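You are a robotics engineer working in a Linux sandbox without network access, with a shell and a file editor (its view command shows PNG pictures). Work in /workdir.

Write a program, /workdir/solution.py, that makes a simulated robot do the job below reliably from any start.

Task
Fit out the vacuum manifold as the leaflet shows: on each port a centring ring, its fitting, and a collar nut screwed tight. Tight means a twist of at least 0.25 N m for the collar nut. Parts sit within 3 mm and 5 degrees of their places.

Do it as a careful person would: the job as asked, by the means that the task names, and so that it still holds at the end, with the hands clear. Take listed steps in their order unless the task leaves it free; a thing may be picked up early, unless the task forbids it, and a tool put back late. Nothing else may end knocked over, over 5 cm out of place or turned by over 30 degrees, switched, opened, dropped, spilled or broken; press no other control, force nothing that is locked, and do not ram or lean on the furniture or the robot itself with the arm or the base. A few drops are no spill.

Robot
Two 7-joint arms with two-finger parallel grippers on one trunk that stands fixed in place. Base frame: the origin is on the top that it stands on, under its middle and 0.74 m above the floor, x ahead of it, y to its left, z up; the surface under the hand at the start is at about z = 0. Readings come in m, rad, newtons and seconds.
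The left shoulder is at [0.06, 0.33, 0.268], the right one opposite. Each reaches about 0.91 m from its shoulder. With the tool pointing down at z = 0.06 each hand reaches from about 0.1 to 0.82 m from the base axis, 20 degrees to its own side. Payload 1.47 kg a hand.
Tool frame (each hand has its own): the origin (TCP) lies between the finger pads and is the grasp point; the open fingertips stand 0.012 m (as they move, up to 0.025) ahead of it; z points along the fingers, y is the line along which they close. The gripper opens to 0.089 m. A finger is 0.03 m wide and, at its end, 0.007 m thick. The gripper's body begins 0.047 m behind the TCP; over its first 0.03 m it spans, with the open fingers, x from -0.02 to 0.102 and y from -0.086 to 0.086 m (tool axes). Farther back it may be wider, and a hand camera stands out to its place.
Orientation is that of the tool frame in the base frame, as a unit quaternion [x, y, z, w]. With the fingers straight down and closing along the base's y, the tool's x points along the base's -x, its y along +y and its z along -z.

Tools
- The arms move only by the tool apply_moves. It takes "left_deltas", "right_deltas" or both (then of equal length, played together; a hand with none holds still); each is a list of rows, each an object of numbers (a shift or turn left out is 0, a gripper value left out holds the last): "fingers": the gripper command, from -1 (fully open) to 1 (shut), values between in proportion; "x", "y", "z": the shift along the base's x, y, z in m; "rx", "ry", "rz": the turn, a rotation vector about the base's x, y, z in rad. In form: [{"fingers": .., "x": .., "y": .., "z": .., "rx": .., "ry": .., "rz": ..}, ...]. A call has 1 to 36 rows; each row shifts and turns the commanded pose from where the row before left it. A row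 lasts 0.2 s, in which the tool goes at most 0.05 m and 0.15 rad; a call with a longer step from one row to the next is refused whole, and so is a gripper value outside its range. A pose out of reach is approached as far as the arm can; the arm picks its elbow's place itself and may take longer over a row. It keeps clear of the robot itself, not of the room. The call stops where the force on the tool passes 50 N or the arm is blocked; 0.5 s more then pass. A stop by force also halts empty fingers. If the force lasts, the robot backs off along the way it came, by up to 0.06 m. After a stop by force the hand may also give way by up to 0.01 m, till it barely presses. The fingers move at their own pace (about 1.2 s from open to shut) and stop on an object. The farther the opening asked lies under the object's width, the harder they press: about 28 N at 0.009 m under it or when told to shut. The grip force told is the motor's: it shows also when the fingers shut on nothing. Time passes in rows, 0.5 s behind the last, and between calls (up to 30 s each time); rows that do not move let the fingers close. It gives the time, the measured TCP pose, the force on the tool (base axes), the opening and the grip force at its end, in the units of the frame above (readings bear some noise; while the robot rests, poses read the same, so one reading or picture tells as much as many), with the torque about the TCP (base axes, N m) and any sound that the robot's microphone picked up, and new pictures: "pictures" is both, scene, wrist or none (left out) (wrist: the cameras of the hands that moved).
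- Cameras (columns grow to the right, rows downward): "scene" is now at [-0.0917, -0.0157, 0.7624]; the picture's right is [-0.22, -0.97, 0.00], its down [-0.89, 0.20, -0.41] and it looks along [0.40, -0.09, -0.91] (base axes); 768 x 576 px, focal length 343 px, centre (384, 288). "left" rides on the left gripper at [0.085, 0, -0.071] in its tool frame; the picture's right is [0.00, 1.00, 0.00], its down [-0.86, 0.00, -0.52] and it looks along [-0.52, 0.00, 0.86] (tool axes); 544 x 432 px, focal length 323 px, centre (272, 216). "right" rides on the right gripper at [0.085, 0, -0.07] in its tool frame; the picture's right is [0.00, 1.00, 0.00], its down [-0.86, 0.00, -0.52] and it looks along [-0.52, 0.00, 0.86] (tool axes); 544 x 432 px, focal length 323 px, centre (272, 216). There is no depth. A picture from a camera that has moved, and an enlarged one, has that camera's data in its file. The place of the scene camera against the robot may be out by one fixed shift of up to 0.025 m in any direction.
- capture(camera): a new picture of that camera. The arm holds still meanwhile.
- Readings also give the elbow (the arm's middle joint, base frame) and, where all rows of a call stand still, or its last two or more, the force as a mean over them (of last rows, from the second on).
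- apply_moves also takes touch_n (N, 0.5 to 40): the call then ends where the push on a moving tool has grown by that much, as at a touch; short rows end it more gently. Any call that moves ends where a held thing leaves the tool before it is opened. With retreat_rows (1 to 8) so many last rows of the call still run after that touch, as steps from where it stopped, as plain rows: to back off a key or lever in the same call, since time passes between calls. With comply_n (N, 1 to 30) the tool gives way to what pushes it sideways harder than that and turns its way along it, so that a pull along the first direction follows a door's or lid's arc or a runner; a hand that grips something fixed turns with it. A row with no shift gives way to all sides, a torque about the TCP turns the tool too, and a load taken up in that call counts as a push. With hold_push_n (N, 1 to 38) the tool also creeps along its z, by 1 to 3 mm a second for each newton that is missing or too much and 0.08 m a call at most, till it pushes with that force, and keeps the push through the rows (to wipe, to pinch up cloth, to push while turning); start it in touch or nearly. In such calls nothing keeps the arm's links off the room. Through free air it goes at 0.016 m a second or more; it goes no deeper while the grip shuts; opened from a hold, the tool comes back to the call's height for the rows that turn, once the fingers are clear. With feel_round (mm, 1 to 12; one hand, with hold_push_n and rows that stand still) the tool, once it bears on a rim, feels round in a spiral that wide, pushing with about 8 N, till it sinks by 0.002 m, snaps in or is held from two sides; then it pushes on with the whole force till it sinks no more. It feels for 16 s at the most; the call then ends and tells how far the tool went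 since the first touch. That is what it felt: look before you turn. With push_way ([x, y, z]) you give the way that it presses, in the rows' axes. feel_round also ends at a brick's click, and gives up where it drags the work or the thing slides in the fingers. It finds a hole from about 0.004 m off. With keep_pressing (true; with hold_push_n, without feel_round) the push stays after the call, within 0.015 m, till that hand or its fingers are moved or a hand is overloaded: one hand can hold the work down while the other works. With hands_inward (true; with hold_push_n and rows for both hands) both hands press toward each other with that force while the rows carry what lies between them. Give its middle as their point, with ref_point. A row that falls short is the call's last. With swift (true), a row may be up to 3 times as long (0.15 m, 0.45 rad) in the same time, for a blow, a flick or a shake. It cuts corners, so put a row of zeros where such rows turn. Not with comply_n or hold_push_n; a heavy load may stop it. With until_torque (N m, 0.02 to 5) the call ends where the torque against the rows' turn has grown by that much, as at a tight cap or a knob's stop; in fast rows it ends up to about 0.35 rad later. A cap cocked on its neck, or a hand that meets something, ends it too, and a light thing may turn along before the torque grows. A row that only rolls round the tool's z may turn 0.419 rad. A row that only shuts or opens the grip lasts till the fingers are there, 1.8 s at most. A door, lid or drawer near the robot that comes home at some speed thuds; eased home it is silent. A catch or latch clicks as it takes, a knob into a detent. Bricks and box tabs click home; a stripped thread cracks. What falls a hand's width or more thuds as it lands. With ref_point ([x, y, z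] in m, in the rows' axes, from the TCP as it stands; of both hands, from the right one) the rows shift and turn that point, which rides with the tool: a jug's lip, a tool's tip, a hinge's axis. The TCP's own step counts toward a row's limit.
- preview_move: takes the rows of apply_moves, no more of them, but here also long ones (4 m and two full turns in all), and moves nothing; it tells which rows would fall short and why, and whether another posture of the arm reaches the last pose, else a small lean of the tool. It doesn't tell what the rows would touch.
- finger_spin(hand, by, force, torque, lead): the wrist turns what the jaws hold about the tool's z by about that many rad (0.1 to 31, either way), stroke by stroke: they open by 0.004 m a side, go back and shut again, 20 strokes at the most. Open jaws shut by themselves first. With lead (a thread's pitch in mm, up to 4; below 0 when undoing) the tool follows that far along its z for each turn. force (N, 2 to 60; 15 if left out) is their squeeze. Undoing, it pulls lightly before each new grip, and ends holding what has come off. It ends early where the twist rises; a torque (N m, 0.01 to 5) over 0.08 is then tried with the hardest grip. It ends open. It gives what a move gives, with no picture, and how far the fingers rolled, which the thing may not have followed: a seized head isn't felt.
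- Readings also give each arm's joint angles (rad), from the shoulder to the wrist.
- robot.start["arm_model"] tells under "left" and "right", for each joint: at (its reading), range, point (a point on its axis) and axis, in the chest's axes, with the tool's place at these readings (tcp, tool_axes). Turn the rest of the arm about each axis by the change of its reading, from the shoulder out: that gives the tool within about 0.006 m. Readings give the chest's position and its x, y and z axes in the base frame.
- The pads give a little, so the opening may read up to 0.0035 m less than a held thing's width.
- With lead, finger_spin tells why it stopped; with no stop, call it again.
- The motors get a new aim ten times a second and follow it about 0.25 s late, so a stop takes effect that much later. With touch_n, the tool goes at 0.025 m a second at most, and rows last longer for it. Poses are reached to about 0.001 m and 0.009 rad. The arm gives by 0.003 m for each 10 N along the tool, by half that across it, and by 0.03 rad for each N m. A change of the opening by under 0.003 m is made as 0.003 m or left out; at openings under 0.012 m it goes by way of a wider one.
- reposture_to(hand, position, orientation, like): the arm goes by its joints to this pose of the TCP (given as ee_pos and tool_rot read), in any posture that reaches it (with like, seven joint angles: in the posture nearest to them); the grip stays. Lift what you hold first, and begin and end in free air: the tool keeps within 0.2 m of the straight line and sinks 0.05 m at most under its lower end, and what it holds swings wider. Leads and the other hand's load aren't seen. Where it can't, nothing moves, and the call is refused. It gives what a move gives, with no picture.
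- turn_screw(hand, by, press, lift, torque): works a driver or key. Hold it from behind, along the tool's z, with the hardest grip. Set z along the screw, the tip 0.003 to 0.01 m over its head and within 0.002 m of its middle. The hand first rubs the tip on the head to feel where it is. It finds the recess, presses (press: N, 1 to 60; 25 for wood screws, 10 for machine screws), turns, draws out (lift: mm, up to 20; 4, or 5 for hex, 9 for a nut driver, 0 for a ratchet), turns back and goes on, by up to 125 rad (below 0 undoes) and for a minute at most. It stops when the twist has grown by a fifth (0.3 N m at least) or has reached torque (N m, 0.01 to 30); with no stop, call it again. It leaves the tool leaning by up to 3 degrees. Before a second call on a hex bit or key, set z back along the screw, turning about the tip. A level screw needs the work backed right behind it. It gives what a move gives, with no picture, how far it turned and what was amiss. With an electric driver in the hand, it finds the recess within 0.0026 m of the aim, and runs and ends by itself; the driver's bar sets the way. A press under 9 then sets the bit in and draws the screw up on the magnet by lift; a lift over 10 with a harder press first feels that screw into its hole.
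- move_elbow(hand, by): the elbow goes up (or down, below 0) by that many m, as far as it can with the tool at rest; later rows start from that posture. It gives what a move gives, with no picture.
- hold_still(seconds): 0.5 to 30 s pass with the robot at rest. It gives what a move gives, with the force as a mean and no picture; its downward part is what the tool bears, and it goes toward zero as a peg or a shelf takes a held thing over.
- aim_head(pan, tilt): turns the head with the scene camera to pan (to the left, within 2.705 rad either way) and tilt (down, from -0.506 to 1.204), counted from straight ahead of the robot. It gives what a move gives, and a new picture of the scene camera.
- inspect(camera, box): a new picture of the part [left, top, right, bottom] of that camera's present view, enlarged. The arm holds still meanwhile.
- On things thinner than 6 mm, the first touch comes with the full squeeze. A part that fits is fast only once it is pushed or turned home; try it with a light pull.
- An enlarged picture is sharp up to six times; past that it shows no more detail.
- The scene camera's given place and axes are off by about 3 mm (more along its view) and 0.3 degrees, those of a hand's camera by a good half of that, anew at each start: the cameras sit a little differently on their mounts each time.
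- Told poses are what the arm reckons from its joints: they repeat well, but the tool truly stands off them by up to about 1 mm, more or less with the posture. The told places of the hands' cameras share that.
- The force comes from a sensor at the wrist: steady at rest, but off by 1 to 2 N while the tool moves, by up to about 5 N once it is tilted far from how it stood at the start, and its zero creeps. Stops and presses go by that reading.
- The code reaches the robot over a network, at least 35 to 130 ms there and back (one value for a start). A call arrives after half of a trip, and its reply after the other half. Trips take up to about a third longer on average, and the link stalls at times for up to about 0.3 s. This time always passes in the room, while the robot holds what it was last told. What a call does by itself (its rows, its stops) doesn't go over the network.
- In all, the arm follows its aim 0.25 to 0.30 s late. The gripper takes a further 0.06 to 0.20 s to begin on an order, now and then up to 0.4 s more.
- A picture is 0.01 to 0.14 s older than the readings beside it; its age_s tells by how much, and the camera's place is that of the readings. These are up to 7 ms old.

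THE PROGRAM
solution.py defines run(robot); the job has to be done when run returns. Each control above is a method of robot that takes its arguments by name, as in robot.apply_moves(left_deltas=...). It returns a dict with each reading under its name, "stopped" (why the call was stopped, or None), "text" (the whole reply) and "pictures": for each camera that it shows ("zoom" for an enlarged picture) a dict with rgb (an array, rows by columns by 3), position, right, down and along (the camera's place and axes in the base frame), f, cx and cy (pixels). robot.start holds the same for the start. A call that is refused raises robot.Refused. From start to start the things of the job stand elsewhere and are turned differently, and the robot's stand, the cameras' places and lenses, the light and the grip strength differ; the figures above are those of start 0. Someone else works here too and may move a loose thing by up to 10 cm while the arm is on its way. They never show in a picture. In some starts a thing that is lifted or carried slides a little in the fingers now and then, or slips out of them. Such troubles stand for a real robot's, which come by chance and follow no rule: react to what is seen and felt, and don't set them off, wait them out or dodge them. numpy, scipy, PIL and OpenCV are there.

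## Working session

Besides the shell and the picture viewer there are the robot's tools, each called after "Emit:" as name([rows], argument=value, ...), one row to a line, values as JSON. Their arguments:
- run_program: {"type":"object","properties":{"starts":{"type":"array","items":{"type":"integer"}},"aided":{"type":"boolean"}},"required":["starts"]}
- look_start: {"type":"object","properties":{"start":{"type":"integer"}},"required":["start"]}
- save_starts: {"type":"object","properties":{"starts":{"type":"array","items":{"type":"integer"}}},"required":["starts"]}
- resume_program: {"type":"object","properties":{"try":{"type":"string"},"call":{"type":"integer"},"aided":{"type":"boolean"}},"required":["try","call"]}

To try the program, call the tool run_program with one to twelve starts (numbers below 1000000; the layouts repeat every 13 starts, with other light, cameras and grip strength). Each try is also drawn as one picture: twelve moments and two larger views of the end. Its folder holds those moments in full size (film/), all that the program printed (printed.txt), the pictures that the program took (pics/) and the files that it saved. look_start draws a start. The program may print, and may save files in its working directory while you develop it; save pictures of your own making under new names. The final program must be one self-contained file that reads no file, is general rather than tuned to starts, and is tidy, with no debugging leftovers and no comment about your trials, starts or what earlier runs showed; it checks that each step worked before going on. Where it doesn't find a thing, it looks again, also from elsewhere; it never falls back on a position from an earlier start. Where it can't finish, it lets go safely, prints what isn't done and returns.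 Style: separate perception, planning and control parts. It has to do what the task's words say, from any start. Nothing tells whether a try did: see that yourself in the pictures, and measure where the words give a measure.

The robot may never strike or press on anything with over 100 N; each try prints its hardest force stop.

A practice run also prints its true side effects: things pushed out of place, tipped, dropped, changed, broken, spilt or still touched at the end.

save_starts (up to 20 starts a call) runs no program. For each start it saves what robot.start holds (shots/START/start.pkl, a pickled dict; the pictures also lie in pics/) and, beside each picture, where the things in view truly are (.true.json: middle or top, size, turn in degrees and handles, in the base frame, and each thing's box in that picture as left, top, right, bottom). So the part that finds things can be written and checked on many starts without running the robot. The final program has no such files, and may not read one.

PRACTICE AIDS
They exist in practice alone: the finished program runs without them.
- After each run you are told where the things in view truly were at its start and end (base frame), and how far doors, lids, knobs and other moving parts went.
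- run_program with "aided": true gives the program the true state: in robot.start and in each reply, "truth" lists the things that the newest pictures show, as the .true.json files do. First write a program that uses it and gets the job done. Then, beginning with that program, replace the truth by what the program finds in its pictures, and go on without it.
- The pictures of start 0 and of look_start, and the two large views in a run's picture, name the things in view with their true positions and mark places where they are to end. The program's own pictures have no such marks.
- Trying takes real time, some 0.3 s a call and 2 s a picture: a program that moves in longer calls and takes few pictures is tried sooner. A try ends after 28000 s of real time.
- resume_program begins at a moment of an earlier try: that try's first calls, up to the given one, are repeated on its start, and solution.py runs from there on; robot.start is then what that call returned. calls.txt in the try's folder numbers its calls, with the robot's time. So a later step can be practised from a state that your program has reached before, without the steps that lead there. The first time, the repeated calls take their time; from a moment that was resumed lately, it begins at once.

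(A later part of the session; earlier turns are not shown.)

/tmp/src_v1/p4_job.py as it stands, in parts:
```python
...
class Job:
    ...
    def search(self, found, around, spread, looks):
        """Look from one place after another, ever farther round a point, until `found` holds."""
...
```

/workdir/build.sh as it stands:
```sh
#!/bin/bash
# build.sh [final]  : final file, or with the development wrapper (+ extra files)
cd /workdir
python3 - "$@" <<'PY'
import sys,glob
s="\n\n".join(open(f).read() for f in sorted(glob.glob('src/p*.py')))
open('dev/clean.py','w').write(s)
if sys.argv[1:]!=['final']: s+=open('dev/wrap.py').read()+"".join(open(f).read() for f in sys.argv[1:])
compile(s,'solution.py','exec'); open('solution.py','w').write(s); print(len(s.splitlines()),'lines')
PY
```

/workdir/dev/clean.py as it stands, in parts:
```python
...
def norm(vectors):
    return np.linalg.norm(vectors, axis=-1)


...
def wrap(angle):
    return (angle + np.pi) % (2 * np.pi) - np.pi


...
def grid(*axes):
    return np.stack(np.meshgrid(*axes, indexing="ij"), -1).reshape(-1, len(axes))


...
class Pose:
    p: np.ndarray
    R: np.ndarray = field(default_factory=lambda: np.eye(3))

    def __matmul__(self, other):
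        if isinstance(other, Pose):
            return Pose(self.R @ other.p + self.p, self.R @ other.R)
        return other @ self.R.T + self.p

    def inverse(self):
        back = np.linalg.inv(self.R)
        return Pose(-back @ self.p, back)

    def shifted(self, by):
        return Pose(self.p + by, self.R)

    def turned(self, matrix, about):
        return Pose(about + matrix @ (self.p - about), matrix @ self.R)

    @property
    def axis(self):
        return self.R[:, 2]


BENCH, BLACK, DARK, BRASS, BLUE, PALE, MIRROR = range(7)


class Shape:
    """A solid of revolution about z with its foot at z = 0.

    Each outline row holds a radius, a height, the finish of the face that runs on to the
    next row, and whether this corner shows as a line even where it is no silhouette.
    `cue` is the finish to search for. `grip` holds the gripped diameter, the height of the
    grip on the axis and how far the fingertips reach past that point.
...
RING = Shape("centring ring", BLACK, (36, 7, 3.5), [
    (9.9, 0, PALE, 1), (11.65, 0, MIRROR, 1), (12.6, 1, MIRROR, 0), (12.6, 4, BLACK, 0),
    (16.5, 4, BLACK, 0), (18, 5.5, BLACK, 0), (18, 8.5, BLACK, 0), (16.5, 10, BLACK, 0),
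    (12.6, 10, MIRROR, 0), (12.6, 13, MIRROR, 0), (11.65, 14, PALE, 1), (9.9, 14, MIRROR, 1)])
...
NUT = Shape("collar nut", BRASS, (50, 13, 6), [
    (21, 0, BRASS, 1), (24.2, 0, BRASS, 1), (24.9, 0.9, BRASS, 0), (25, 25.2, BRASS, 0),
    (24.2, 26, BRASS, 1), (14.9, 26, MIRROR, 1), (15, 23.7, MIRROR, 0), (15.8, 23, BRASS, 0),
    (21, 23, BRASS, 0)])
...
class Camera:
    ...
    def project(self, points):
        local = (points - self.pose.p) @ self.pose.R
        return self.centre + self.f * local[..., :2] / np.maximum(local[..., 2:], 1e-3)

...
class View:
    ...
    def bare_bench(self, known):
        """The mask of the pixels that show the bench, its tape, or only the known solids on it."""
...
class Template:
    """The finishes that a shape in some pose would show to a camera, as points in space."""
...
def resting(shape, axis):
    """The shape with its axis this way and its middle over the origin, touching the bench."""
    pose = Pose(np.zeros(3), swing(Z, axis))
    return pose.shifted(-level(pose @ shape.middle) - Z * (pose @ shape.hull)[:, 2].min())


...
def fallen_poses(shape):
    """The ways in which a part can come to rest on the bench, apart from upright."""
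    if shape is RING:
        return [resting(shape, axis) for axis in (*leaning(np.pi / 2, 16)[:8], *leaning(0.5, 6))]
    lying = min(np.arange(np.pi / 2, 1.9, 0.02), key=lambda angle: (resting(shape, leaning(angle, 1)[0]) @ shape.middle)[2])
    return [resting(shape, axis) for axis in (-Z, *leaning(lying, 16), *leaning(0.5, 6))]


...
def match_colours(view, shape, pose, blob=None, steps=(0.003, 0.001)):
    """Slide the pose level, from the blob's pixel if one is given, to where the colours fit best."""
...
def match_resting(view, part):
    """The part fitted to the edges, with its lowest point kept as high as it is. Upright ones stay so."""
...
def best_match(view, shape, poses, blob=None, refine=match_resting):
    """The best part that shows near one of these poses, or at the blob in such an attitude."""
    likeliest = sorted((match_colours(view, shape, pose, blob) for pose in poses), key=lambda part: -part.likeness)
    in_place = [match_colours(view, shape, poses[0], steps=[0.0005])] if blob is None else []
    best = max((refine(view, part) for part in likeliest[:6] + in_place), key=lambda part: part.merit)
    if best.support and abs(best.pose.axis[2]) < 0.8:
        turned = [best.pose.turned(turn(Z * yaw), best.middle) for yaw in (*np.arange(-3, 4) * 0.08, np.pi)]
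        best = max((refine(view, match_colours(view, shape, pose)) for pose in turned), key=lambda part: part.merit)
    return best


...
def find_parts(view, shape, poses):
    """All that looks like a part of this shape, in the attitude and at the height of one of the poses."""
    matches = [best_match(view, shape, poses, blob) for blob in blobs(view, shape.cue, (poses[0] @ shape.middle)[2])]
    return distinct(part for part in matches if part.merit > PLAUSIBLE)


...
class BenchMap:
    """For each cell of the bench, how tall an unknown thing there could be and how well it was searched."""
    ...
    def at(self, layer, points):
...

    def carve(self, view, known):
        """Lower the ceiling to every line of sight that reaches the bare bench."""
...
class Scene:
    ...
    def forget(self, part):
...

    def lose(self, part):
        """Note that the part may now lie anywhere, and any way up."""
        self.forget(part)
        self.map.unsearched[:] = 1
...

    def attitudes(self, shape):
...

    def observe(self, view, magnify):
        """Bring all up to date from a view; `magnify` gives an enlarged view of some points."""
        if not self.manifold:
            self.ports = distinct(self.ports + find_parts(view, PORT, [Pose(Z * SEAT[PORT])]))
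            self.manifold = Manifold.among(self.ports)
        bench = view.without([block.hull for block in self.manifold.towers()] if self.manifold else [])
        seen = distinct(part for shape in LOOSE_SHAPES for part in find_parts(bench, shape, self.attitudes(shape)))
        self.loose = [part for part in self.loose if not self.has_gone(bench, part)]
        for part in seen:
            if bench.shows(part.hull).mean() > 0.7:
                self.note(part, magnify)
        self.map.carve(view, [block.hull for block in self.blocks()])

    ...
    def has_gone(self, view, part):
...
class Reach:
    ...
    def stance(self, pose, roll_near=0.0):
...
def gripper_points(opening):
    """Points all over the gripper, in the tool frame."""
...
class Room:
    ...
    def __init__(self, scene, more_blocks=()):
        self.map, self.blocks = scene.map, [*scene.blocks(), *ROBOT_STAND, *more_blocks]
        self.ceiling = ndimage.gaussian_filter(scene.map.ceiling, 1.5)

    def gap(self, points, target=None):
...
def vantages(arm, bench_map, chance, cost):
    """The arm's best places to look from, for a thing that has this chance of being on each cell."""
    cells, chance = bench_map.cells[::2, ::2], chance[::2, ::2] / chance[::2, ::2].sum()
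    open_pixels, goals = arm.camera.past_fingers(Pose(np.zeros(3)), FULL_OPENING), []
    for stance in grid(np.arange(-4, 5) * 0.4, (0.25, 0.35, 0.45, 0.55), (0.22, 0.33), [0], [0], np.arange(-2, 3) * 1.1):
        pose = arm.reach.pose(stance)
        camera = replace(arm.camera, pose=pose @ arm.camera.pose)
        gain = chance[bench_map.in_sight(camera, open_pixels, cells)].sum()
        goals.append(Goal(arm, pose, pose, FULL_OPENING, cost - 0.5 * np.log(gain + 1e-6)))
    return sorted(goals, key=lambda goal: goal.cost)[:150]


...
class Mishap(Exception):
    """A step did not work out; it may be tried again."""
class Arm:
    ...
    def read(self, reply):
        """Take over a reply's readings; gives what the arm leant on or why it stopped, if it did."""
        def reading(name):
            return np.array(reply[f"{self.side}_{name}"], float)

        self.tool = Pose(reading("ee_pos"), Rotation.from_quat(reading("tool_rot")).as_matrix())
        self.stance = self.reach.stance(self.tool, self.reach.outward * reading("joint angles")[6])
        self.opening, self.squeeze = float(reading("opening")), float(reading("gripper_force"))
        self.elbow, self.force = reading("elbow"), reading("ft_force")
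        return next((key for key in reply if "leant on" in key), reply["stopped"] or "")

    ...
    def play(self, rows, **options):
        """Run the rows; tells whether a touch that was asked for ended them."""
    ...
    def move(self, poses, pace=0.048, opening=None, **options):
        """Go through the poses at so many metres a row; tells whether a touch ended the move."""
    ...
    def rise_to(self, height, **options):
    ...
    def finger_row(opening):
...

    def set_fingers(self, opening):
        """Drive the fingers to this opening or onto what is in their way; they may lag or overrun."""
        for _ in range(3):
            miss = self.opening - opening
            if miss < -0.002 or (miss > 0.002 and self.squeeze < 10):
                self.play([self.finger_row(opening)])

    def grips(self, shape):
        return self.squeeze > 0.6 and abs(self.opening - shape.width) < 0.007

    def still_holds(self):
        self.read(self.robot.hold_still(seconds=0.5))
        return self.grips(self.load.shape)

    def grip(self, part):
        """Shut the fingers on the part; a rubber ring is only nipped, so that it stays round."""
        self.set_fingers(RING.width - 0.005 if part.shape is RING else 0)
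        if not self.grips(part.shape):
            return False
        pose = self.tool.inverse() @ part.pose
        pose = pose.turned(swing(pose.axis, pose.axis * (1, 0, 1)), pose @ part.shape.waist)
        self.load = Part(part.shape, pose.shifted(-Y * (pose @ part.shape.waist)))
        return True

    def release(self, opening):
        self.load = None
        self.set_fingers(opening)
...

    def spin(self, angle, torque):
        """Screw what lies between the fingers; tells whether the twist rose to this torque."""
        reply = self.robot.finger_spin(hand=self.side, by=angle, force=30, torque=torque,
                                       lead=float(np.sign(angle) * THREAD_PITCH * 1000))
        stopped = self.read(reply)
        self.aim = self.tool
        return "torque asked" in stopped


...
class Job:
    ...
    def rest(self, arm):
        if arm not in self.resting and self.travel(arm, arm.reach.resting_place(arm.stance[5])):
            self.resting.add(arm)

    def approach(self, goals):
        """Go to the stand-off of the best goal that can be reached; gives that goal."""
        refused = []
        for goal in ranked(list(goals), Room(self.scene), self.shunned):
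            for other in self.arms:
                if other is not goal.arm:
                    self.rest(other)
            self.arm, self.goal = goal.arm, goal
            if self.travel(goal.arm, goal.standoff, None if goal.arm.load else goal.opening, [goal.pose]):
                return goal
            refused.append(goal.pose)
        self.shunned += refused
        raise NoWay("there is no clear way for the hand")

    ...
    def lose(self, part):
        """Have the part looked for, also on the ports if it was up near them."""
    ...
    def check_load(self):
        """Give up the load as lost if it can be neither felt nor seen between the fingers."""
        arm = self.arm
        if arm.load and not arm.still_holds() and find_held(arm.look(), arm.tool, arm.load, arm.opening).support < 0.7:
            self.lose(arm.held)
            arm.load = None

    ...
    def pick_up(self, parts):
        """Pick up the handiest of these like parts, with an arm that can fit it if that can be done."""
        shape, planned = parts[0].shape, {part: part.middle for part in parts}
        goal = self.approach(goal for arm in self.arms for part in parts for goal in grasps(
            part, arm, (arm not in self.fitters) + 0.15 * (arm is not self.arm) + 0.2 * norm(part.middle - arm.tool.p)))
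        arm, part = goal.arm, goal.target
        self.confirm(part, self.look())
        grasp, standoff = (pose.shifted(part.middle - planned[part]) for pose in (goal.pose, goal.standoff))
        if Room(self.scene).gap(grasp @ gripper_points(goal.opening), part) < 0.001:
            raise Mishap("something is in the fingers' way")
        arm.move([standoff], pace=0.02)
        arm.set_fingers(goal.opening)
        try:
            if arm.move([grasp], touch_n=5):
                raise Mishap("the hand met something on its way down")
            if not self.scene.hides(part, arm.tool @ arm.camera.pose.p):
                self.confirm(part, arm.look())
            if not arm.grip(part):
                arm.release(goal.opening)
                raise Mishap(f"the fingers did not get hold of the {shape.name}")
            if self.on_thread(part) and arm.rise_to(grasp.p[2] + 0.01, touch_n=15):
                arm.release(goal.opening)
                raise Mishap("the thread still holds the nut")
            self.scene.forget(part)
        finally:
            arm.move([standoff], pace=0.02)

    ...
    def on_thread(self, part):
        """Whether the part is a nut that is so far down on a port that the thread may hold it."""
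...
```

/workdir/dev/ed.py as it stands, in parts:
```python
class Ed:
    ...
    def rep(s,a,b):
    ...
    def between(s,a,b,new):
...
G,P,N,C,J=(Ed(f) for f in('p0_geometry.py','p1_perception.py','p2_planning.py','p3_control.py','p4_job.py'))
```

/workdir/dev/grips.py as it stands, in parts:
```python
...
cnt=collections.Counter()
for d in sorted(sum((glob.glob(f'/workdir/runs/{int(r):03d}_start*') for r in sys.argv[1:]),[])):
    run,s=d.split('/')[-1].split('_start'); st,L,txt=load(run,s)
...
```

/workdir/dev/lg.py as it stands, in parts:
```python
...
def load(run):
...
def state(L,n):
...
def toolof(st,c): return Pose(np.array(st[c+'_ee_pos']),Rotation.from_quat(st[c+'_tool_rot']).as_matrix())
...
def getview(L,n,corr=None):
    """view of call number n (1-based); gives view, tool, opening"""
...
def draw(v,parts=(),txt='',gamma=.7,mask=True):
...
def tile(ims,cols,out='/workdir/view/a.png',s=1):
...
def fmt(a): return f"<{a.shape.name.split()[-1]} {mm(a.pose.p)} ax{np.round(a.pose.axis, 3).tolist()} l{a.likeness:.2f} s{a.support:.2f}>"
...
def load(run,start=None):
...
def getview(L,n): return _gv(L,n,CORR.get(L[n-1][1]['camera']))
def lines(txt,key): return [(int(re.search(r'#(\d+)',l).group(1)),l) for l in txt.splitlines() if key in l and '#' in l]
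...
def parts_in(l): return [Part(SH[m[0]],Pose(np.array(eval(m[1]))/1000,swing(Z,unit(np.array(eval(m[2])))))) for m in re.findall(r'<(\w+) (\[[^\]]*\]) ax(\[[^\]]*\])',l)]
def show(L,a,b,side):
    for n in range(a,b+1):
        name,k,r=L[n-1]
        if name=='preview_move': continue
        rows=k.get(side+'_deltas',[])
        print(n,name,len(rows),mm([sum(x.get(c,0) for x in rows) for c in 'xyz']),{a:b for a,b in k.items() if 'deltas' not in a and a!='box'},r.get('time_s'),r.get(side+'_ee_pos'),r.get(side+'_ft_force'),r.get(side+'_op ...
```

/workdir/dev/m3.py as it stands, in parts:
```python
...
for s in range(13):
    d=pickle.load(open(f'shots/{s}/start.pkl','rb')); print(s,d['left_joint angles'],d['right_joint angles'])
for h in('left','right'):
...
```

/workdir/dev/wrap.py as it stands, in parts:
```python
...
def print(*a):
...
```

View /workdir/view/a.png

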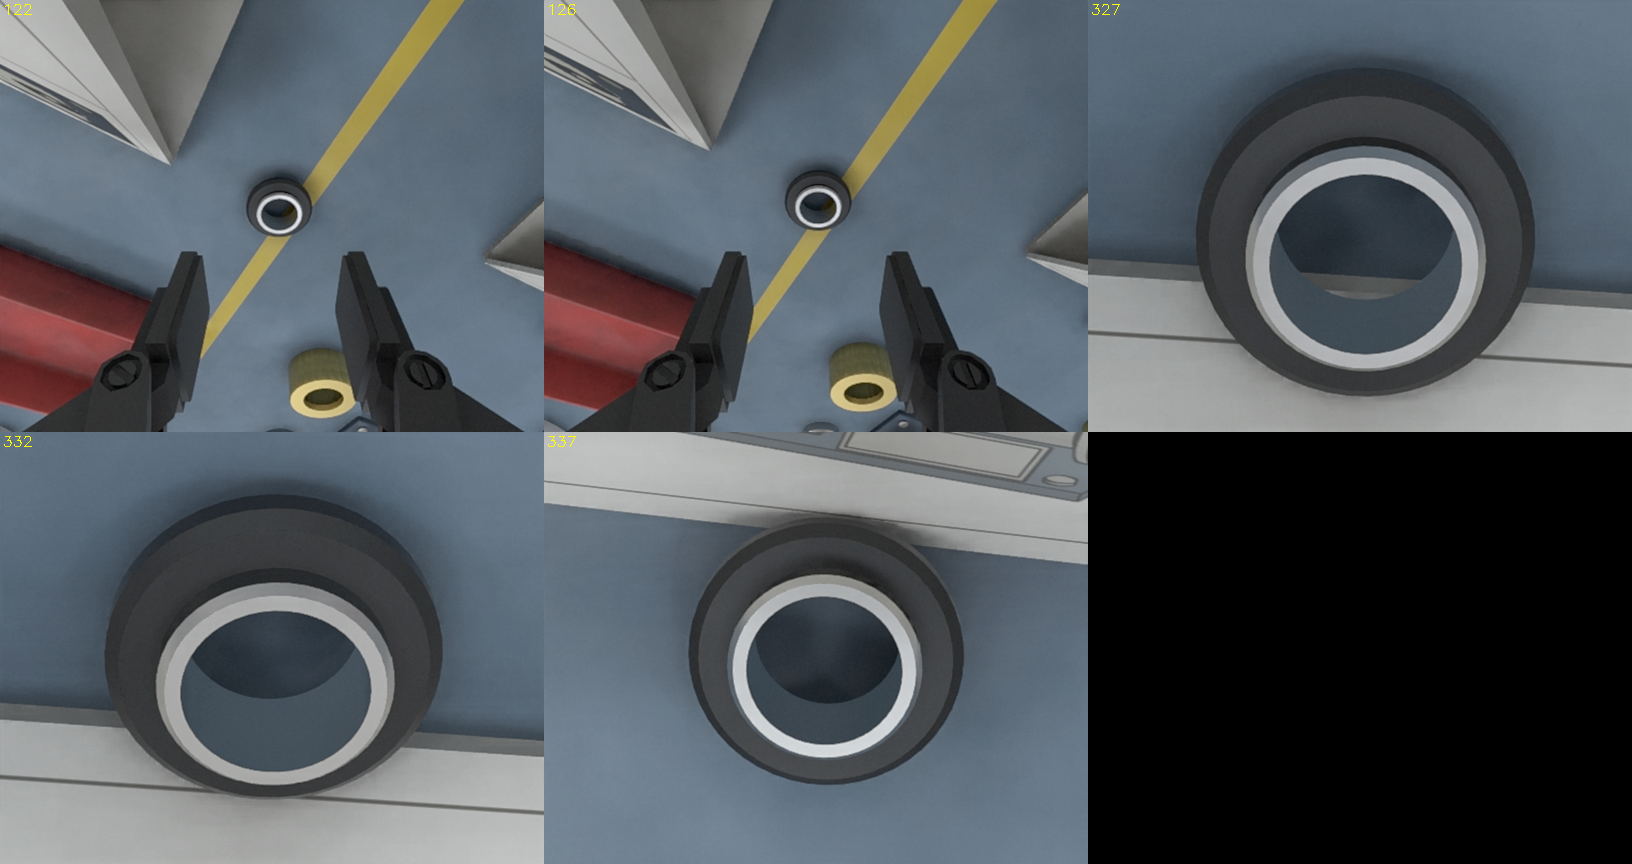

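```bash
cd /workdir && cat dev/dry.py dev/gmap.py; cat > /tmp/a.py <<'E'
exec(open('/workdir/dev/lg.py').read())
st,L,txt=load(23,29)
for n,l in lines(txt,'+<nut'):
    if n<100: continue
    print(l[:200])
    p=[q for q in parts_in(l) if q.shape is NUT][0]
    for k in (n-1,n):
        if L[k-1][0] not in ('capture','inspect'): continue
        v,tool,op=getview(L,k)
        blob = v.camera.project(Template(v.camera, NUT, p.pose, False).anchor)
        ms=[match_colours(v,NUT,q,blob) for q in [resting(NUT,Z)]+fallen_poses(NUT)]
        print(k,L[k-1][0],' '.join(f"{m.likeness:.2f}/{match_resting(v,m).support:.2f}" for m in ms))
E
python3 /tmp/a.py
```

```text
# planning smoke test: which bench places can be picked from, without the robot
exec(open('/workdir/dev/lg.py').read())
class R:
    class Refused(Exception): pass
def mkjob(s,man):
    r=R(); r.start=pickle.load(open(f'/workdir/shots/{s}/start.pkl','rb')); job=Job(r)
    job.scene.map.ceiling[:]=0; job.scene.manifold=Manifold(Pose(np.array(man))); return job
if __name__=='__main__':
    job=mkjob(12,[0.26,-0.408,0]); p=Part(NUT,Pose(np.array([0.196,-0.421,0]))); job.scene.loose=[p]
    for stacks in ([PORT],[PORT,RING,SENSOR],[PORT,RING,SENSOR,NUT]):
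        job.manifold.stacks=[stacks]*3; room=Room(job.scene)
        for a in job.arms:
            gs=list(grasps(p,a,0)); ok=[g for g in gs if np.isfinite(a.reach.strain(g.pose)+a.reach.strain(g.standoff))]
            hand=gripper_points(64); res=[]
            for g in ok:
                pts=(g.pose@hand+np.linspace(0,g.standoff.p-g.pose.p,4)[:,None]).reshape(-1,3)
                d=[b.distance(pts).min() for b in room.blocks]; d[5]=1; res.append((round(min(d)*1000,1),int(np.argmin(d)),np.round(a.reach.stance(g.pose)[3:],2).tolist()))
            print(len(stacks),a.side,len(gs),len(ok),sorted(res)[::-1][:3])
__name__='x'
exec(open('/workdir/dev/dry.py').read())
def gmap(man,shape,axis=Z,xs=np.arange(0.08,0.36,0.0125),stack=[PORT,RING,SENSOR]):
    job=mkjob(12,[*man,0]); job.manifold.stacks=[stack]*3
    print(man,shape.name,axis)
    for x in xs[::-1]:
        row=''
        for y in np.arange(man[1]+0.2,man[1]-0.21,-0.025):
            p=Part(shape,resting(shape,axis).shifted(np.array([x,y,0]))); job.scene.loose=[]
            if Room(job.scene).gap(p.hull)<0: row+=' '; continue
            job.scene.loose=[p]; room=Room(job.scene)
            g=next(ranked([g for a in job.arms for g in grasps(p,a,0)],room,[]),None)
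            row+='#' if g is None else ('.' if g.arm.side=='left' else ',') if g.cost<0.2 else str(int(round(g.cost)))
        print(f'{x:.3f}',row,flush=True)
[771 #470]    look  -> . +<nut [370.5, 97.0, 0.0] ax[0.0, 0.0, 1.0] l0.91 s0.64> -nut
469 capture 0.90/0.50 0.97/0.69 0.72/0.38 0.73/0.29 0.78/0.25 0.83/0.26 0.84/0.38 0.83/0.28 0.79/0.26 0.75/0.31 0.72/0.28 0.54/0.33 0.50/0.26 0.56/0.30 0.56/0.19 0.58/0.24 0.50/0.32 0.50/0.31 0.87/0.31 0.87/0.28 0.87/0.24 0.88/0.27 0.88/0.41 0.89/0.40
470 inspect 0.91/0.64 0.97/0.90 0.73/0.34 0.73/0.31 0.79/0.24 0.83/0.25 0.83/0.26 0.83/0.25 0.79/0.22 0.75/0.30 0.73/0.22 0.62/0.26 0.59/0.21 0.56/0.27 0.56/0.33 0.64/0.30 0.61/0.24 0.56/0.25 0.86/0.33 0.85/0.27 0.86/0.27 0.86/0.32 0.89/0.29 0.90/0.33
[933 #519]    look  -> . +<nut [382.7, 95.3, -0.0] ax[0.0, 0.0, 1.0] l0.91 s0.65> -nut
518 capture 0.90/0.51 0.67/0.73 0.72/0.34 0.72/0.36 0.78/0.28 0.82/0.26 0.85/0.28 0.84/0.24 0.80/0.30 0.76/0.29 0.72/0.19 0.51/0.23 0.53/0.27 0.58/0.32 0.59/0.34 0.56/0.28 0.54/0.30 0.52/0.32 0.88/0.33 0.88/0.32 0.87/0.32 0.87/0.34 0.88/0.42 0.88/0.41
519 inspect 0.90/0.65 0.67/0.92 0.73/0.22 0.72/0.25 0.79/0.30 0.83/0.24 0.84/0.25 0.83/0.25 0.81/0.24 0.76/0.30 0.73/0.24 0.60/0.31 0.57/0.24 0.58/0.30 0.59/0.28 0.56/0.29 0.62/0.28 0.58/0.30 0.87/0.32 0.86/0.26 0.86/0.30 0.86/0.35 0.89/0.41 0.89/0.33
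```

```bash
cd /workdir && cat dev/ed.py; cat > dev/replay.py <<'E'
# replay the captures of a run into a scene's map
def replay_map(run,s,upto,watch=None):
    st,L,txt=load(run,s); m=BenchMap(); last=None
    for n in range(1,min(upto,len(L))+1):
        if L[n-1][0]=='capture':
            v,tool,op=getview(L,n); m.carve(v,[])
            if watch is not None:
                c=m.at(m.ceiling,watch).round(2).tolist()
                if c!=last: print(n,c); last=c
    return m,L
def mapimg(m,s=6):
    im=cv2.applyColorMap((m.ceiling[::-1,::-1]/0.28*255).astype(np.uint8),cv2.COLORMAP_JET)[...,::-1]
    im=cv2.resize(im,None,fx=s,fy=s,interpolation=cv2.INTER_NEAREST).copy()
    for x in np.arange(0,0.81,0.2):
        for y in np.arange(-0.8,0.81,0.2): cv2.circle(im,(int((1.2-y)*100*s),int((1.0-x)*100*s)),2,(255,255,255),-1)
    return im
E
cat > /tmp/a.py <<'E'
exec(open('/workdir/dev/lg.py').read()); exec(open('/workdir/dev/replay.py').read())
st,L,txt=load(23,29); tool=toolof(state(L,124),'left'); print(tool@np.array([[0.108,0,-0.062],[0.07,0,-0.062]]))
m,L=replay_map(23,29,124,np.array([[0.52+k*0.01,0.245+k*0.006,0] for k in range(6)]))
ims=[mapimg(m,5)[:,150:-150]]
for n in (114,119):
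    v,t,op=getview(L,n); im=draw(v,txt=str(n),mask=False); ims.append(im)
    for q in v.camera.project(tool@gripper_points(0.05)): cv2.circle(im,(int(q[0]),int(q[1])),1,(255,0,0),-1)
tile([ims[0],np.concatenate(ims[1:])],2)
E
python3 /tmp/a.py
```

```text
class Ed:
    def __init__(s,f): s.f='/workdir/src/'+f; s.s=open(s.f).read()
    def rep(s,a,b):
        assert s.s.count(a)==1,(s.s.count(a),a); s.s=s.s.replace(a,b); s.save()
    def between(s,a,b,new):
        assert s.s.count(a)==1,(s.s.count(a),a); i=s.s.index(a); j=s.s.index(b,i+1) if b else len(s.s); s.s=s.s[:i]+new+s.s[j:]; s.save()
    def save(s): open(s.f,'w').write(s.s)
G,P,N,C,J=(Ed(f) for f in('p0_geometry.py','p1_perception.py','p2_planning.py','p3_control.py','p4_job.py'))
[[0.5448203  0.25541341 0.14490293]
 [0.51191979 0.23640433 0.14444288]]
1 [0.0, 0.0, 0.28, 0.12, 0.28, 0.28]
13 [0.0, 0.0, 0.1, 0.08, 0.08, 0.06]
117 [0.0, 0.0, 0.02, 0.02, 0.04, 0.06]
```

View /workdir/view/a.png

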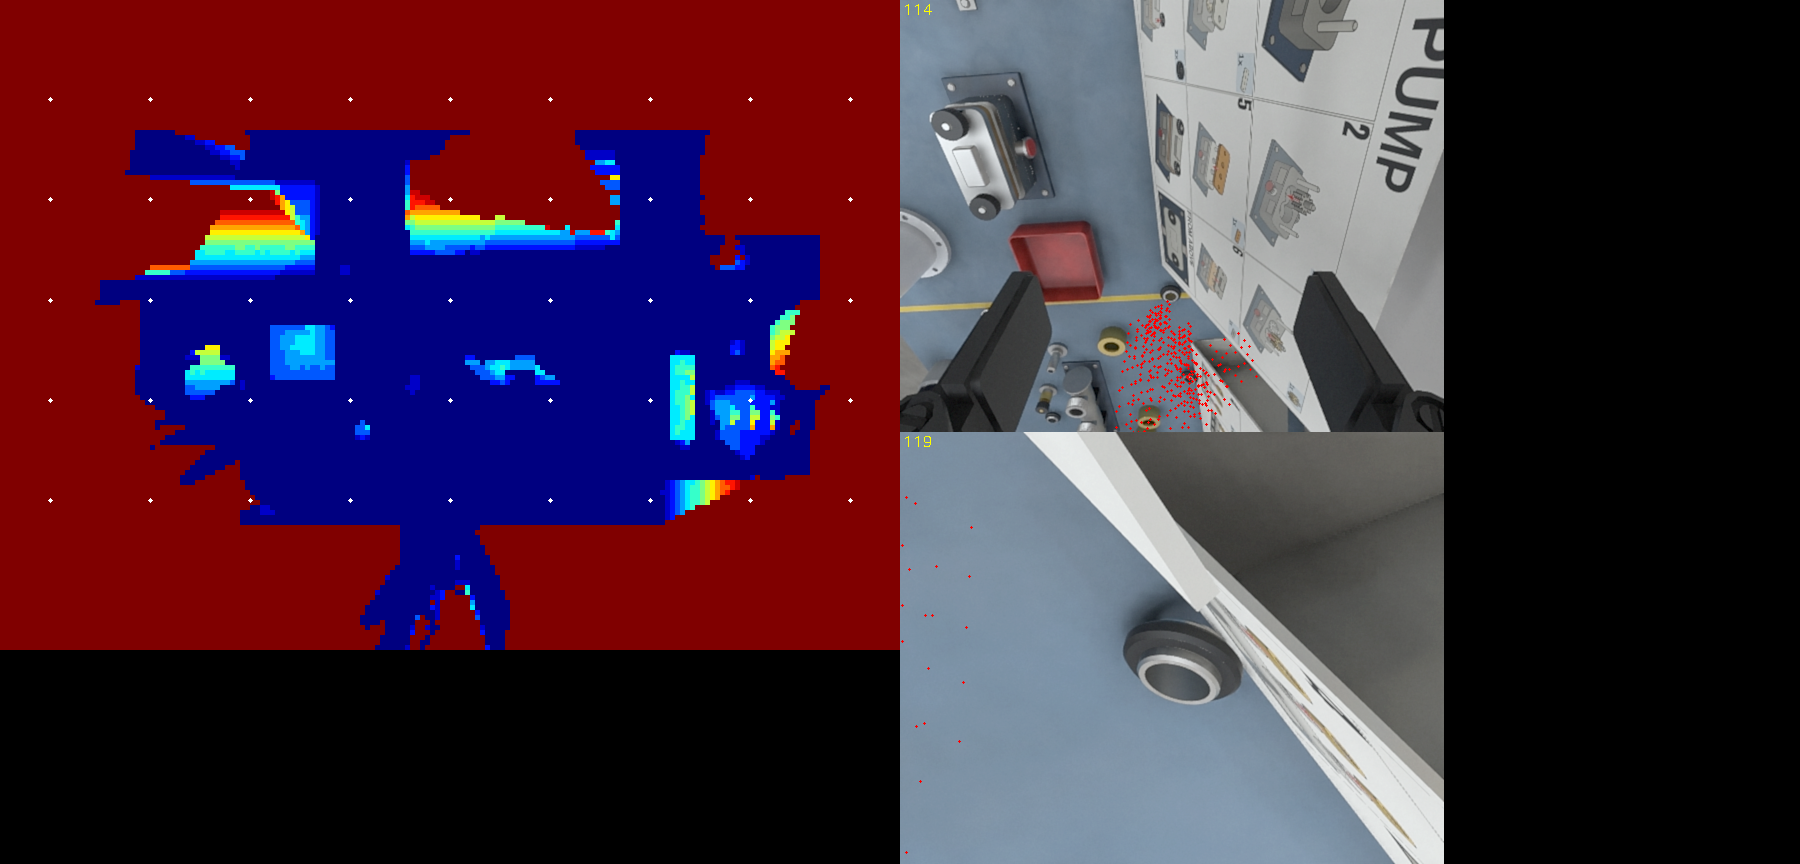

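```bash
cd /workdir && cat > /tmp/a.py <<'E'
exec(open('/workdir/dev/lg.py').read()); exec(open('/workdir/dev/replay.py').read())
st,L,txt=load(23,29); ims=[]
for n in (97,101,117,151,228,238):
    if L[n-1][0]!='capture': print(n,L[n-1][0]); continue
    v,t,op=getview(L,n); im=draw(v,txt=f"{n} {v.bench.round(2)}",mask=False); b=v.bare_bench([]); im[b]=im[b]*0.6+(90,0,0); ims.append(im)
tile(ims,3,s=0.8)
E
python3 /tmp/a.py
```

```text
(no output)
```

View /workdir/view/a.png

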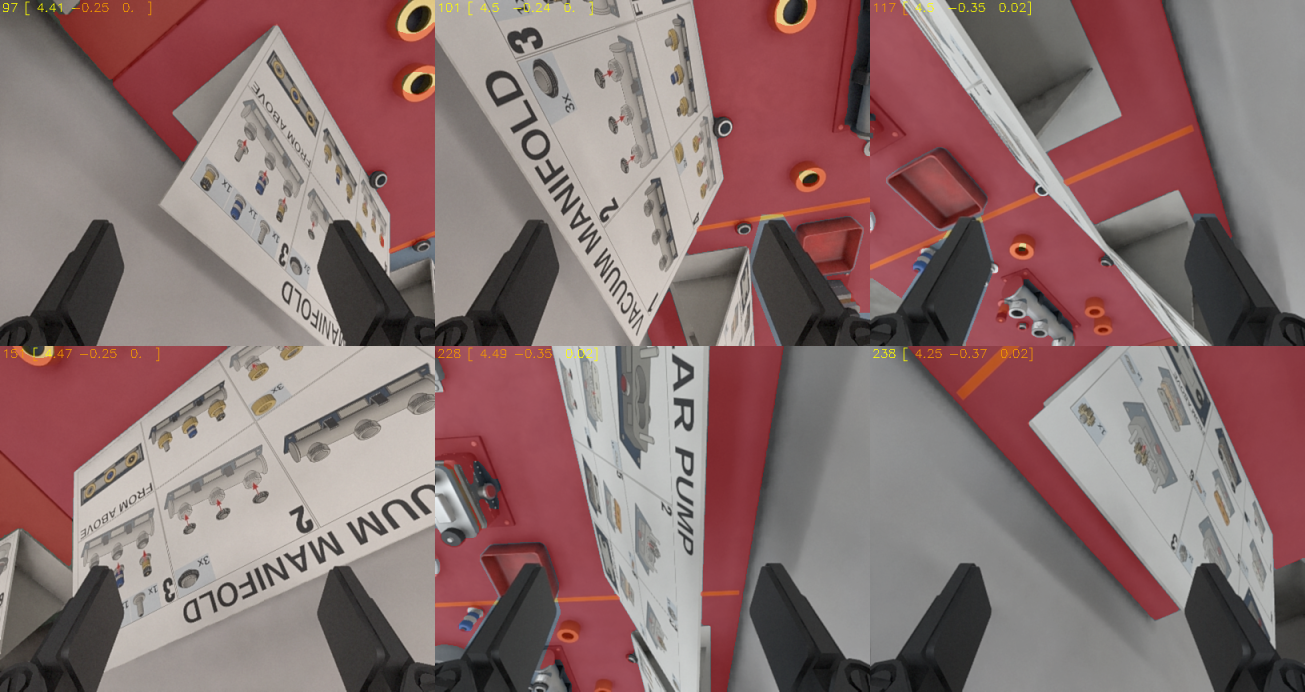

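```bash
cd /workdir && cat > dev/posture.py <<'E'
exec(open('/workdir/dev/lg.py').read())
import collections
for d in sorted(sum((glob.glob(f'/workdir/runs/{int(r):03d}_start*') for r in sys.argv[1:]),[])):
    run,s=d.split('/')[-1].split('_start'); st,L,txt=load(run,s)
    out=''
    for side in ('left','right'):
        q=np.array([r[side+'_joint angles'] for n,k,r in L if n!='preview_move' and isinstance(r,dict) and side+'_joint angles' in r])
        out+=f" {side[0]} j1 {q[:,0].min():.1f}..{q[:,0].max():.1f} j3 {q[:,2].min():.1f}..{q[:,2].max():.1f}"
    why=collections.Counter(re.sub(r'.*\(row \d+: ([^;(]*).*',r'\1',l)[-22:] for l in txt.splitlines() if 'PREVIEW' in l)
    print(run,s,out,dict(why))
E
python3 dev/posture.py 15 23; python3 - <<'E'
import pickle,numpy as np
s=pickle.load(open('/workdir/shots/0/start.pkl','rb'))
for k in('left','right'): print(s['arm_model'][k]['range'])
E
```

```text
015 12  l j1 -0.3..-0.3 j3 -0.4..-0.4 r j1 -1.5..1.1 j3 -0.9..0.7 {}
015 19  l j1 -0.7..1.3 j3 -0.5..1.2 r j1 -1.0..1.4 j3 -1.3..0.8 {'uld meet the other arm': 44}
015 20  l j1 -0.5..0.7 j3 -0.4..1.6 r j1 -0.8..1.4 j3 -0.7..1.2 {}
015 21  l j1 -2.6..-0.4 j3 -0.3..2.8 r j1 -0.5..1.8 j3 -0.8..0.6 {}
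015 22  l j1 -2.7..-0.4 j3 -0.3..2.8 r j1 -1.0..1.3 j3 -0.5..0.7 {'uld meet the other arm': 5}
015 23  l j1 -0.4..1.2 j3 -0.6..1.4 r j1 0.1..1.3 j3 -0.8..0.6 {'uld meet the other arm': 2}
015 24  l j1 -0.7..1.2 j3 -0.4..1.6 r j1 -0.5..1.3 j3 -0.7..1.3 {'the arm is stretched': 1}
015 25  l j1 -0.4..-0.4 j3 -0.4..-0.4 r j1 -1.5..1.2 j3 -1.4..0.7 {}
015 27  l j1 -0.6..-0.2 j3 -0.5..-0.2 r j1 -1.2..1.0 j3 -0.6..0.7 {'uld meet the other arm': 1, " meet the robot's body": 1}
015 28  l j1 -0.6..1.1 j3 -0.4..1.2 r j1 -1.1..1.6 j3 -0.8..1.0 {'uld meet the other arm': 8}
015 29  l j1 -1.0..1.0 j3 -0.5..1.9 r j1 -0.8..1.4 j3 -0.8..0.8 {'the arm is stretched': 1, 'uld meet the other arm': 24}
015 30  l j1 -2.7..-0.4 j3 -0.4..3.0 r j1 -1.1..1.1 j3 -1.3..0.6 {" meet the robot's body": 4}
023 20  l j1 -0.6..0.5 j3 -0.4..1.6 r j1 -0.8..1.4 j3 -0.9..1.2 {'uld meet the other arm': 1}
023 21  l j1 -3.1..-0.4 j3 -0.3..2.8 r j1 -0.5..1.3 j3 -0.8..0.9 {'uld meet the other arm': 18}
023 24  l j1 -0.5..1.1 j3 -0.6..1.6 r j1 -0.4..1.3 j3 -0.7..0.9 {'the arm is stretched': 1}
023 27  l j1 -0.2..-0.2 j3 -0.5..-0.5 r j1 -1.3..1.1 j3 -1.2..0.7 {}
023 28  l j1 -1.1..1.0 j3 -0.4..1.2 r j1 -1.1..1.6 j3 -0.7..0.9 {'uld meet the other arm': 2}
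023 29  l j1 -1.3..2.7 j3 -2.9..1.2 r j1 -1.3..1.8 j3 -1.3..1.2 {'uld meet the other arm': 22, 'joint 1 at its end ': 30, " meet the robot's body": 1}
[[-3.05433, 3.05433], [-2.02458, 2.05949], [-3.05433, 3.05433], [-0.05236, 3.15905], [-3.05433, 3.05433], [-1.65806, 3.10669], [-3.05433, 3.05433]]
[[-3.05433, 3.05433], [-2.02458, 2.05949], [-3.05433, 3.05433], [-0.05236, 3.15905], [-3.05433, 3.05433], [-1.65806, 3.10669], [-3.05433, 3.05433]]
```

```bash
cd /workdir && cat > /tmp/a.py <<'E'
exec(open('/workdir/dev/lg.py').read())
st,L,txt=load(23,29)
for n,l in lines(txt,' '):
    if 460<=n<=471: print(l[:190])
v,_,_=getview(L,469); z,_,_=getview(L,470)
att=[resting(NUT,Z)]+fallen_poses(NUT)
for p in find_parts(v,NUT,att):
    print(fmt(p))
    if norm(p.middle-(0.37,0.097,0))<0.04:
        blob = z.camera.project(Template(z.camera, p.shape, p.pose, False).anchor)
        print(fmt(best_match(z,NUT,[p.pose,*att],blob)),[round(match_colours(z,NUT,q,blob).likeness,2) for q in [p.pose,*att]])
E
python3 /tmp/a.py
```

```text
[764 #462]    confirm <nut [337.0, 97.2, 0.0] ax[0.0, 0.0, 1.0] l0.98 s0.77> -> None 
[766 #463]    grip right <nut [336.6, 97.6, 0.0] ax[0.0, 0.0, 1.0] l0.98 s0.77> -> True tcp[337.4, 96.8, 29.5] F[-0.2, 0.1, 1.1] op0.0491 sq27.7 held<nut [336.5, 97.5, 0.0] ax[0.0, 0.001, 1.
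[768 #464] > put_on 1
[770 #466]    STOP apply_moves stopped in row 6 (right hand): the held thing left the tool; the commanded pose is now the measured one
[770 #466]      heard: thud
[770 #466] > back_off 
[771 #468]    find_held <pose [314.2, 12.5, 213.2]> <nut [-1.1, 0.0, 29.5] ax[-0.002, 0.0, -1.0] l1.00 s1.00> 0.0000 -> <nut [-1.0, -4.7, 29.0] ax[0.061, -0.0, -0.998] l1.00 s0.09> 
[771 #468] > lose <nut [313.5, 13.2, 183.7] ax[-0.003, 0.002, 1.0] l1.00 s1.00>
[771 #470]    look  -> . +<nut [370.5, 97.0, 0.0] ax[0.0, 0.0, 1.0] l0.91 s0.64> -nut
<nut [370.5, 97.4, 26.0] ax[0.0, -0.0, -1.0] l0.97 s0.69>
<nut [370.5, 97.1, 0.0] ax[0.0, 0.0, 1.0] l0.91 s0.64> [0.71, 0.91, 0.71, 0.73, 0.74, 0.78, 0.82, 0.83, 0.83, 0.8, 0.75, 0.73, 0.63, 0.59, 0.56, 0.56, 0.59, 0.62, 0.58, 0.86, 0.86, 0.86, 0.86, 0.89, 0.89]
```

```bash
cd /workdir && grep -h " find_held " runs/023_*/trace.txt | sed -E 's/.*-> <([a-z]+) .* s([0-9.]+)>.*/\1 \2/' | sort | awk '{a[$1]=a[$1]" "$2} END{for(k in a) print k a[k]}'; grep -h " uppermost " runs/023_*/trace.txt | sed -E 's/.*-> <([a-z]+) .* l([0-9.]+) s([0-9.]+)>.*/\1 \2 \3/' | awk '{printf "%s %.2f\n",$1,$2+$3}' | sort | awk '{a[$1]=a[$1]" "$2} END{for(k in a) print k a[k]}'
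cat > /tmp/e.py <<'E'
exec(open('/workdir/dev/ed.py').read())
G.rep("(14.9, 26, MIRROR, 1), (15, 23.7, MIRROR, 0)","(14.9, 26, BRASS, 1), (15, 23.7, BRASS, 0)")
P.rep('''    in_place = [match_colours(view, shape, poses[0], steps=[0.0005])] if blob is None else []
    best = max((refine(view, part) for part in likeliest[:6] + in_place), key=lambda part: part.merit)
''','''    first = match_colours(view, shape, poses[0], blob, steps=[0.0005])
    best = max((refine(view, part) for part in [first, *likeliest[:6]]), key=lambda part: part.merit)
''')
P.rep('''        seen = distinct(part for shape in LOOSE_SHAPES for part in find_parts(bench, shape, self.attitudes(shape)))
        self.loose = [part for part in self.loose if not self.has_gone(bench, part)]
        for part in seen:
''','''        for part in [part for part in self.loose if self.has_gone(bench, part)]:
            self.lose(part)
        for part in distinct(part for shape in LOOSE_SHAPES for part in find_parts(bench, shape, self.attitudes(shape))):
''')
N.rep('''        self.ceiling = ndimage.gaussian_filter(scene.map.ceiling, 1.5)
''','''        widened = ndimage.grey_dilation(ndimage.grey_erosion(self.map.ceiling, 3), 7) - 0.04
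        self.ceiling = np.maximum(ndimage.gaussian_filter(self.map.ceiling, 1.5), widened)
''')
N.rep("grid(np.arange(-4, 5) * 0.4, (0.25, 0.35, 0.45, 0.55), (0.22, 0.33)","grid(np.arange(-4, 5) * 0.3, (0.27, 0.36, 0.45), (0.22, 0.33)")
C.rep('''        self.stance = self.reach.stance(self.tool, self.reach.outward * reading("joint angles")[6])
''','''        self.joints, self.elbow, self.force = reading("joint angles"), reading("elbow"), reading("ft_force")
        self.stance = self.reach.stance(self.tool, self.reach.outward * self.joints[6])
''')
C.rep('''        self.elbow, self.force = reading("elbow"), reading("ft_force")
''','')
C.between("    def set_fingers(","        pose = self.tool.inverse() @ part.pose",'''    def set_fingers(self, opening):
        """Drive the fingers to this opening or onto what is in their way; they may be slow to start."""
        for _ in range(3):
            miss = self.opening - opening
            if miss < -0.002 or (miss > 0.002 and self.squeeze < 10):
                with suppress(Mishap):
                    self.play([self.finger_row(opening)])

    def grips(self, shape):
        return self.squeeze > 0.6 and abs(self.opening - shape.width) < 0.007

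    def grips_steadily(self, shape):
        before = self.opening
        self.read(self.robot.hold_still(seconds=0.5))
        return self.grips(shape) and abs(self.opening - before) < 0.001

    def grip(self, part):
        """Shut the fingers on the part; a rubber ring is only nipped, so that it stays round."""
        for _ in range(4):
            self.set_fingers(RING.width - 0.0042 if part.shape is RING else 0)
            if self.grips_steadily(part.shape):
                break
            self.set_fingers(max(self.opening, part.shape.width) + 0.003)
        else:
            return False
''')
C.rep('''    def spin(self''','''    @property
    def twisted(self):
        """Whether the shoulder has wound itself round, which leaves its first joint little room."""
        return abs(self.joints[2]) > 2.2

    def untwist(self):
        first, second, third, *rest = self.joints.tolist()
        with suppress(self.robot.Refused):
            self.read(self.robot.reposture_to(hand=self.side, position=self.tool.p.tolist(),
                                              orientation=Rotation.from_matrix(self.tool.R).as_quat().tolist(),
                                              like=[wrap(first + np.pi), -second, wrap(third + np.pi), *rest]))
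            self.aim = self.tool

    def spin(self''')
J.rep('''            self.resting.add(arm)
''','''            self.resting.add(arm)
            if arm.twisted:
                arm.untwist()
''')
J.rep('''            for other in self.arms:
                if other is not goal.arm:
                    self.rest(other)
''','''            for arm in self.arms:
                if arm is not goal.arm or (arm.twisted and not arm.load):
                    self.rest(arm)
''')
J.rep("not arm.still_holds() and","not arm.grips_steadily(arm.load.shape) and")
J.between('''            if not arm.grip(part):''','''        finally:
            arm.move([standoff]''','''            if not arm.grip(part):
                raise Mishap(f"the fingers did not get hold of the {shape.name}")
            if self.on_thread(part) and arm.rise_to(grasp.p[2] + 0.01, touch_n=15):
                raise Mishap("the thread still holds the nut")
            self.scene.forget(part)
        except Mishap:
            arm.release(goal.opening)
            raise
''')
E
python3 /tmp/e.py && bash build.sh
```

```text
nut 0.09 0.13 0.21 0.53 0.80 0.81 0.83 0.84 0.86 0.87 0.87 0.87 0.88 0.88 0.88 0.89 0.89 0.89 0.89 0.90 0.91
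ring 0.21 0.59 0.95 0.96 0.96 0.97 0.97 0.97 0.97 0.97 0.98 0.98 0.98 0.98 0.98 0.98 0.98 0.98 0.99 0.99
sensor 0.29 0.89 0.93 0.97 0.98 0.98 0.98 0.99
plug 0.27 0.71 0.83 0.85 0.85 0.86 0.87 0.88 0.90 0.91 0.94 0.97
nozzle 0.16 0.24 0.85 0.88 0.88 0.93 0.97 0.99 0.99
nut 1.32 1.36 1.39 1.39 1.40 1.41 1.47 1.47 1.48 1.56 1.58 1.59 1.59 1.60 1.61 1.61 1.62 1.62 1.64 1.65 1.65 1.65 1.65 1.65 1.66 1.66 1.66 1.66 1.67 1.67 1.68 1.68 1.69 1.69 1.69 1.71 1.72 1.73 1.74 1.76 1.76 1.77 1.77
ring 1.61 1.73 1.83 1.85 1.87 1.88 1.88 1.90 1.90 1.91 1.91 1.92 1.92 1.94 1.94 1.95 1.95 1.95 1.96
sensor 1.71 1.81 1.88 1.90 1.90 1.92 1.92
port 1.90 1.91
plug 1.89 1.91 1.91 1.91 1.93 1.94
nozzle 1.24 1.46 1.46 1.64 1.68 1.81 1.81 1.85 1.86 1.87 1.87
1819 lines
```

```bash
cd /workdir && cat > /tmp/a.py <<'E'
exec(open('/workdir/dev/lg.py').read())
ims=[]
for s in (20,21,24,27,28,29):
    st,L,txt=load(23,s)
    for n,l in lines(txt,' uppermost '):
        a,b=map(float,re.search(r' l([\d.]+) s([\d.]+)>',l).groups())
        if a+b<1.6 and not (s==29 and n>535):
            p=parts_in(l)[0]; v,_,_=getview(L,n); print(s,l[:140]); ims.append(draw(v,[p],f"{s} {n} {a} {b}"))
tile(ims,5,s=0.7)
E
python3 /tmp/a.py
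```

```text
24 [255 #183]    uppermost 2 -> <nozzle [260.4, -197.1, 82.6] ax[-0.001, -0.002, 1.0] l0.56 s0.90> home[260.6, -197.1]
24 [256 #186]    uppermost 2 -> <nozzle [261.0, -200.8, 88.0] ax[-0.191, 0.0, 0.982] l0.69 s0.55> home[260.6, -197.1]
24 [259 #189]    uppermost 2 -> <nozzle [260.4, -197.0, 82.7] ax[-0.001, -0.003, 1.0] l0.60 s0.86> home[260.6, -197.1]
24 [408 #233]    uppermost 0 -> <nut [260.2, -17.5, 66.9] ax[-0.002, 0.004, 1.0] l0.75 s0.83> home[261.5, -17.1]
24 [666 #286]    uppermost 2 -> <nut [261.0, -197.5, 67.5] ax[-0.006, -0.005, 1.0] l0.64 s0.95> home[260.6, -197.1]
27 [441 #250]    uppermost 0 -> <nut [260.2, -318.2, 67.4] ax[0.01, -0.002, 1.0] l0.75 s0.84> home[260.1, -318.3]
28 [420 #242]    uppermost 1 -> <nut [259.5, -157.6, 72.1] ax[0.003, -0.002, 1.0] l0.48 s0.91> home[259.5, -159.0]
28 [422 #245]    uppermost 1 -> <nut [259.5, -157.7, 72.5] ax[0.003, -0.002, 1.0] l0.46 s0.90> home[259.5, -159.0]
28 [424 #248]    uppermost 1 -> <nut [259.5, -157.7, 72.3] ax[0.003, -0.002, 1.0] l0.55 s0.92> home[259.5, -159.0]
28 [652 #290]    uppermost 2 -> <nut [259.7, -247.7, 66.7] ax[-0.002, -0.001, 1.0] l0.56 s0.92> home[259.7, -249.0]
28 [655 #294]    uppermost 2 -> <nut [259.7, -247.8, 66.8] ax[-0.002, -0.001, 1.0] l0.65 s0.91> home[259.7, -249.0]
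```

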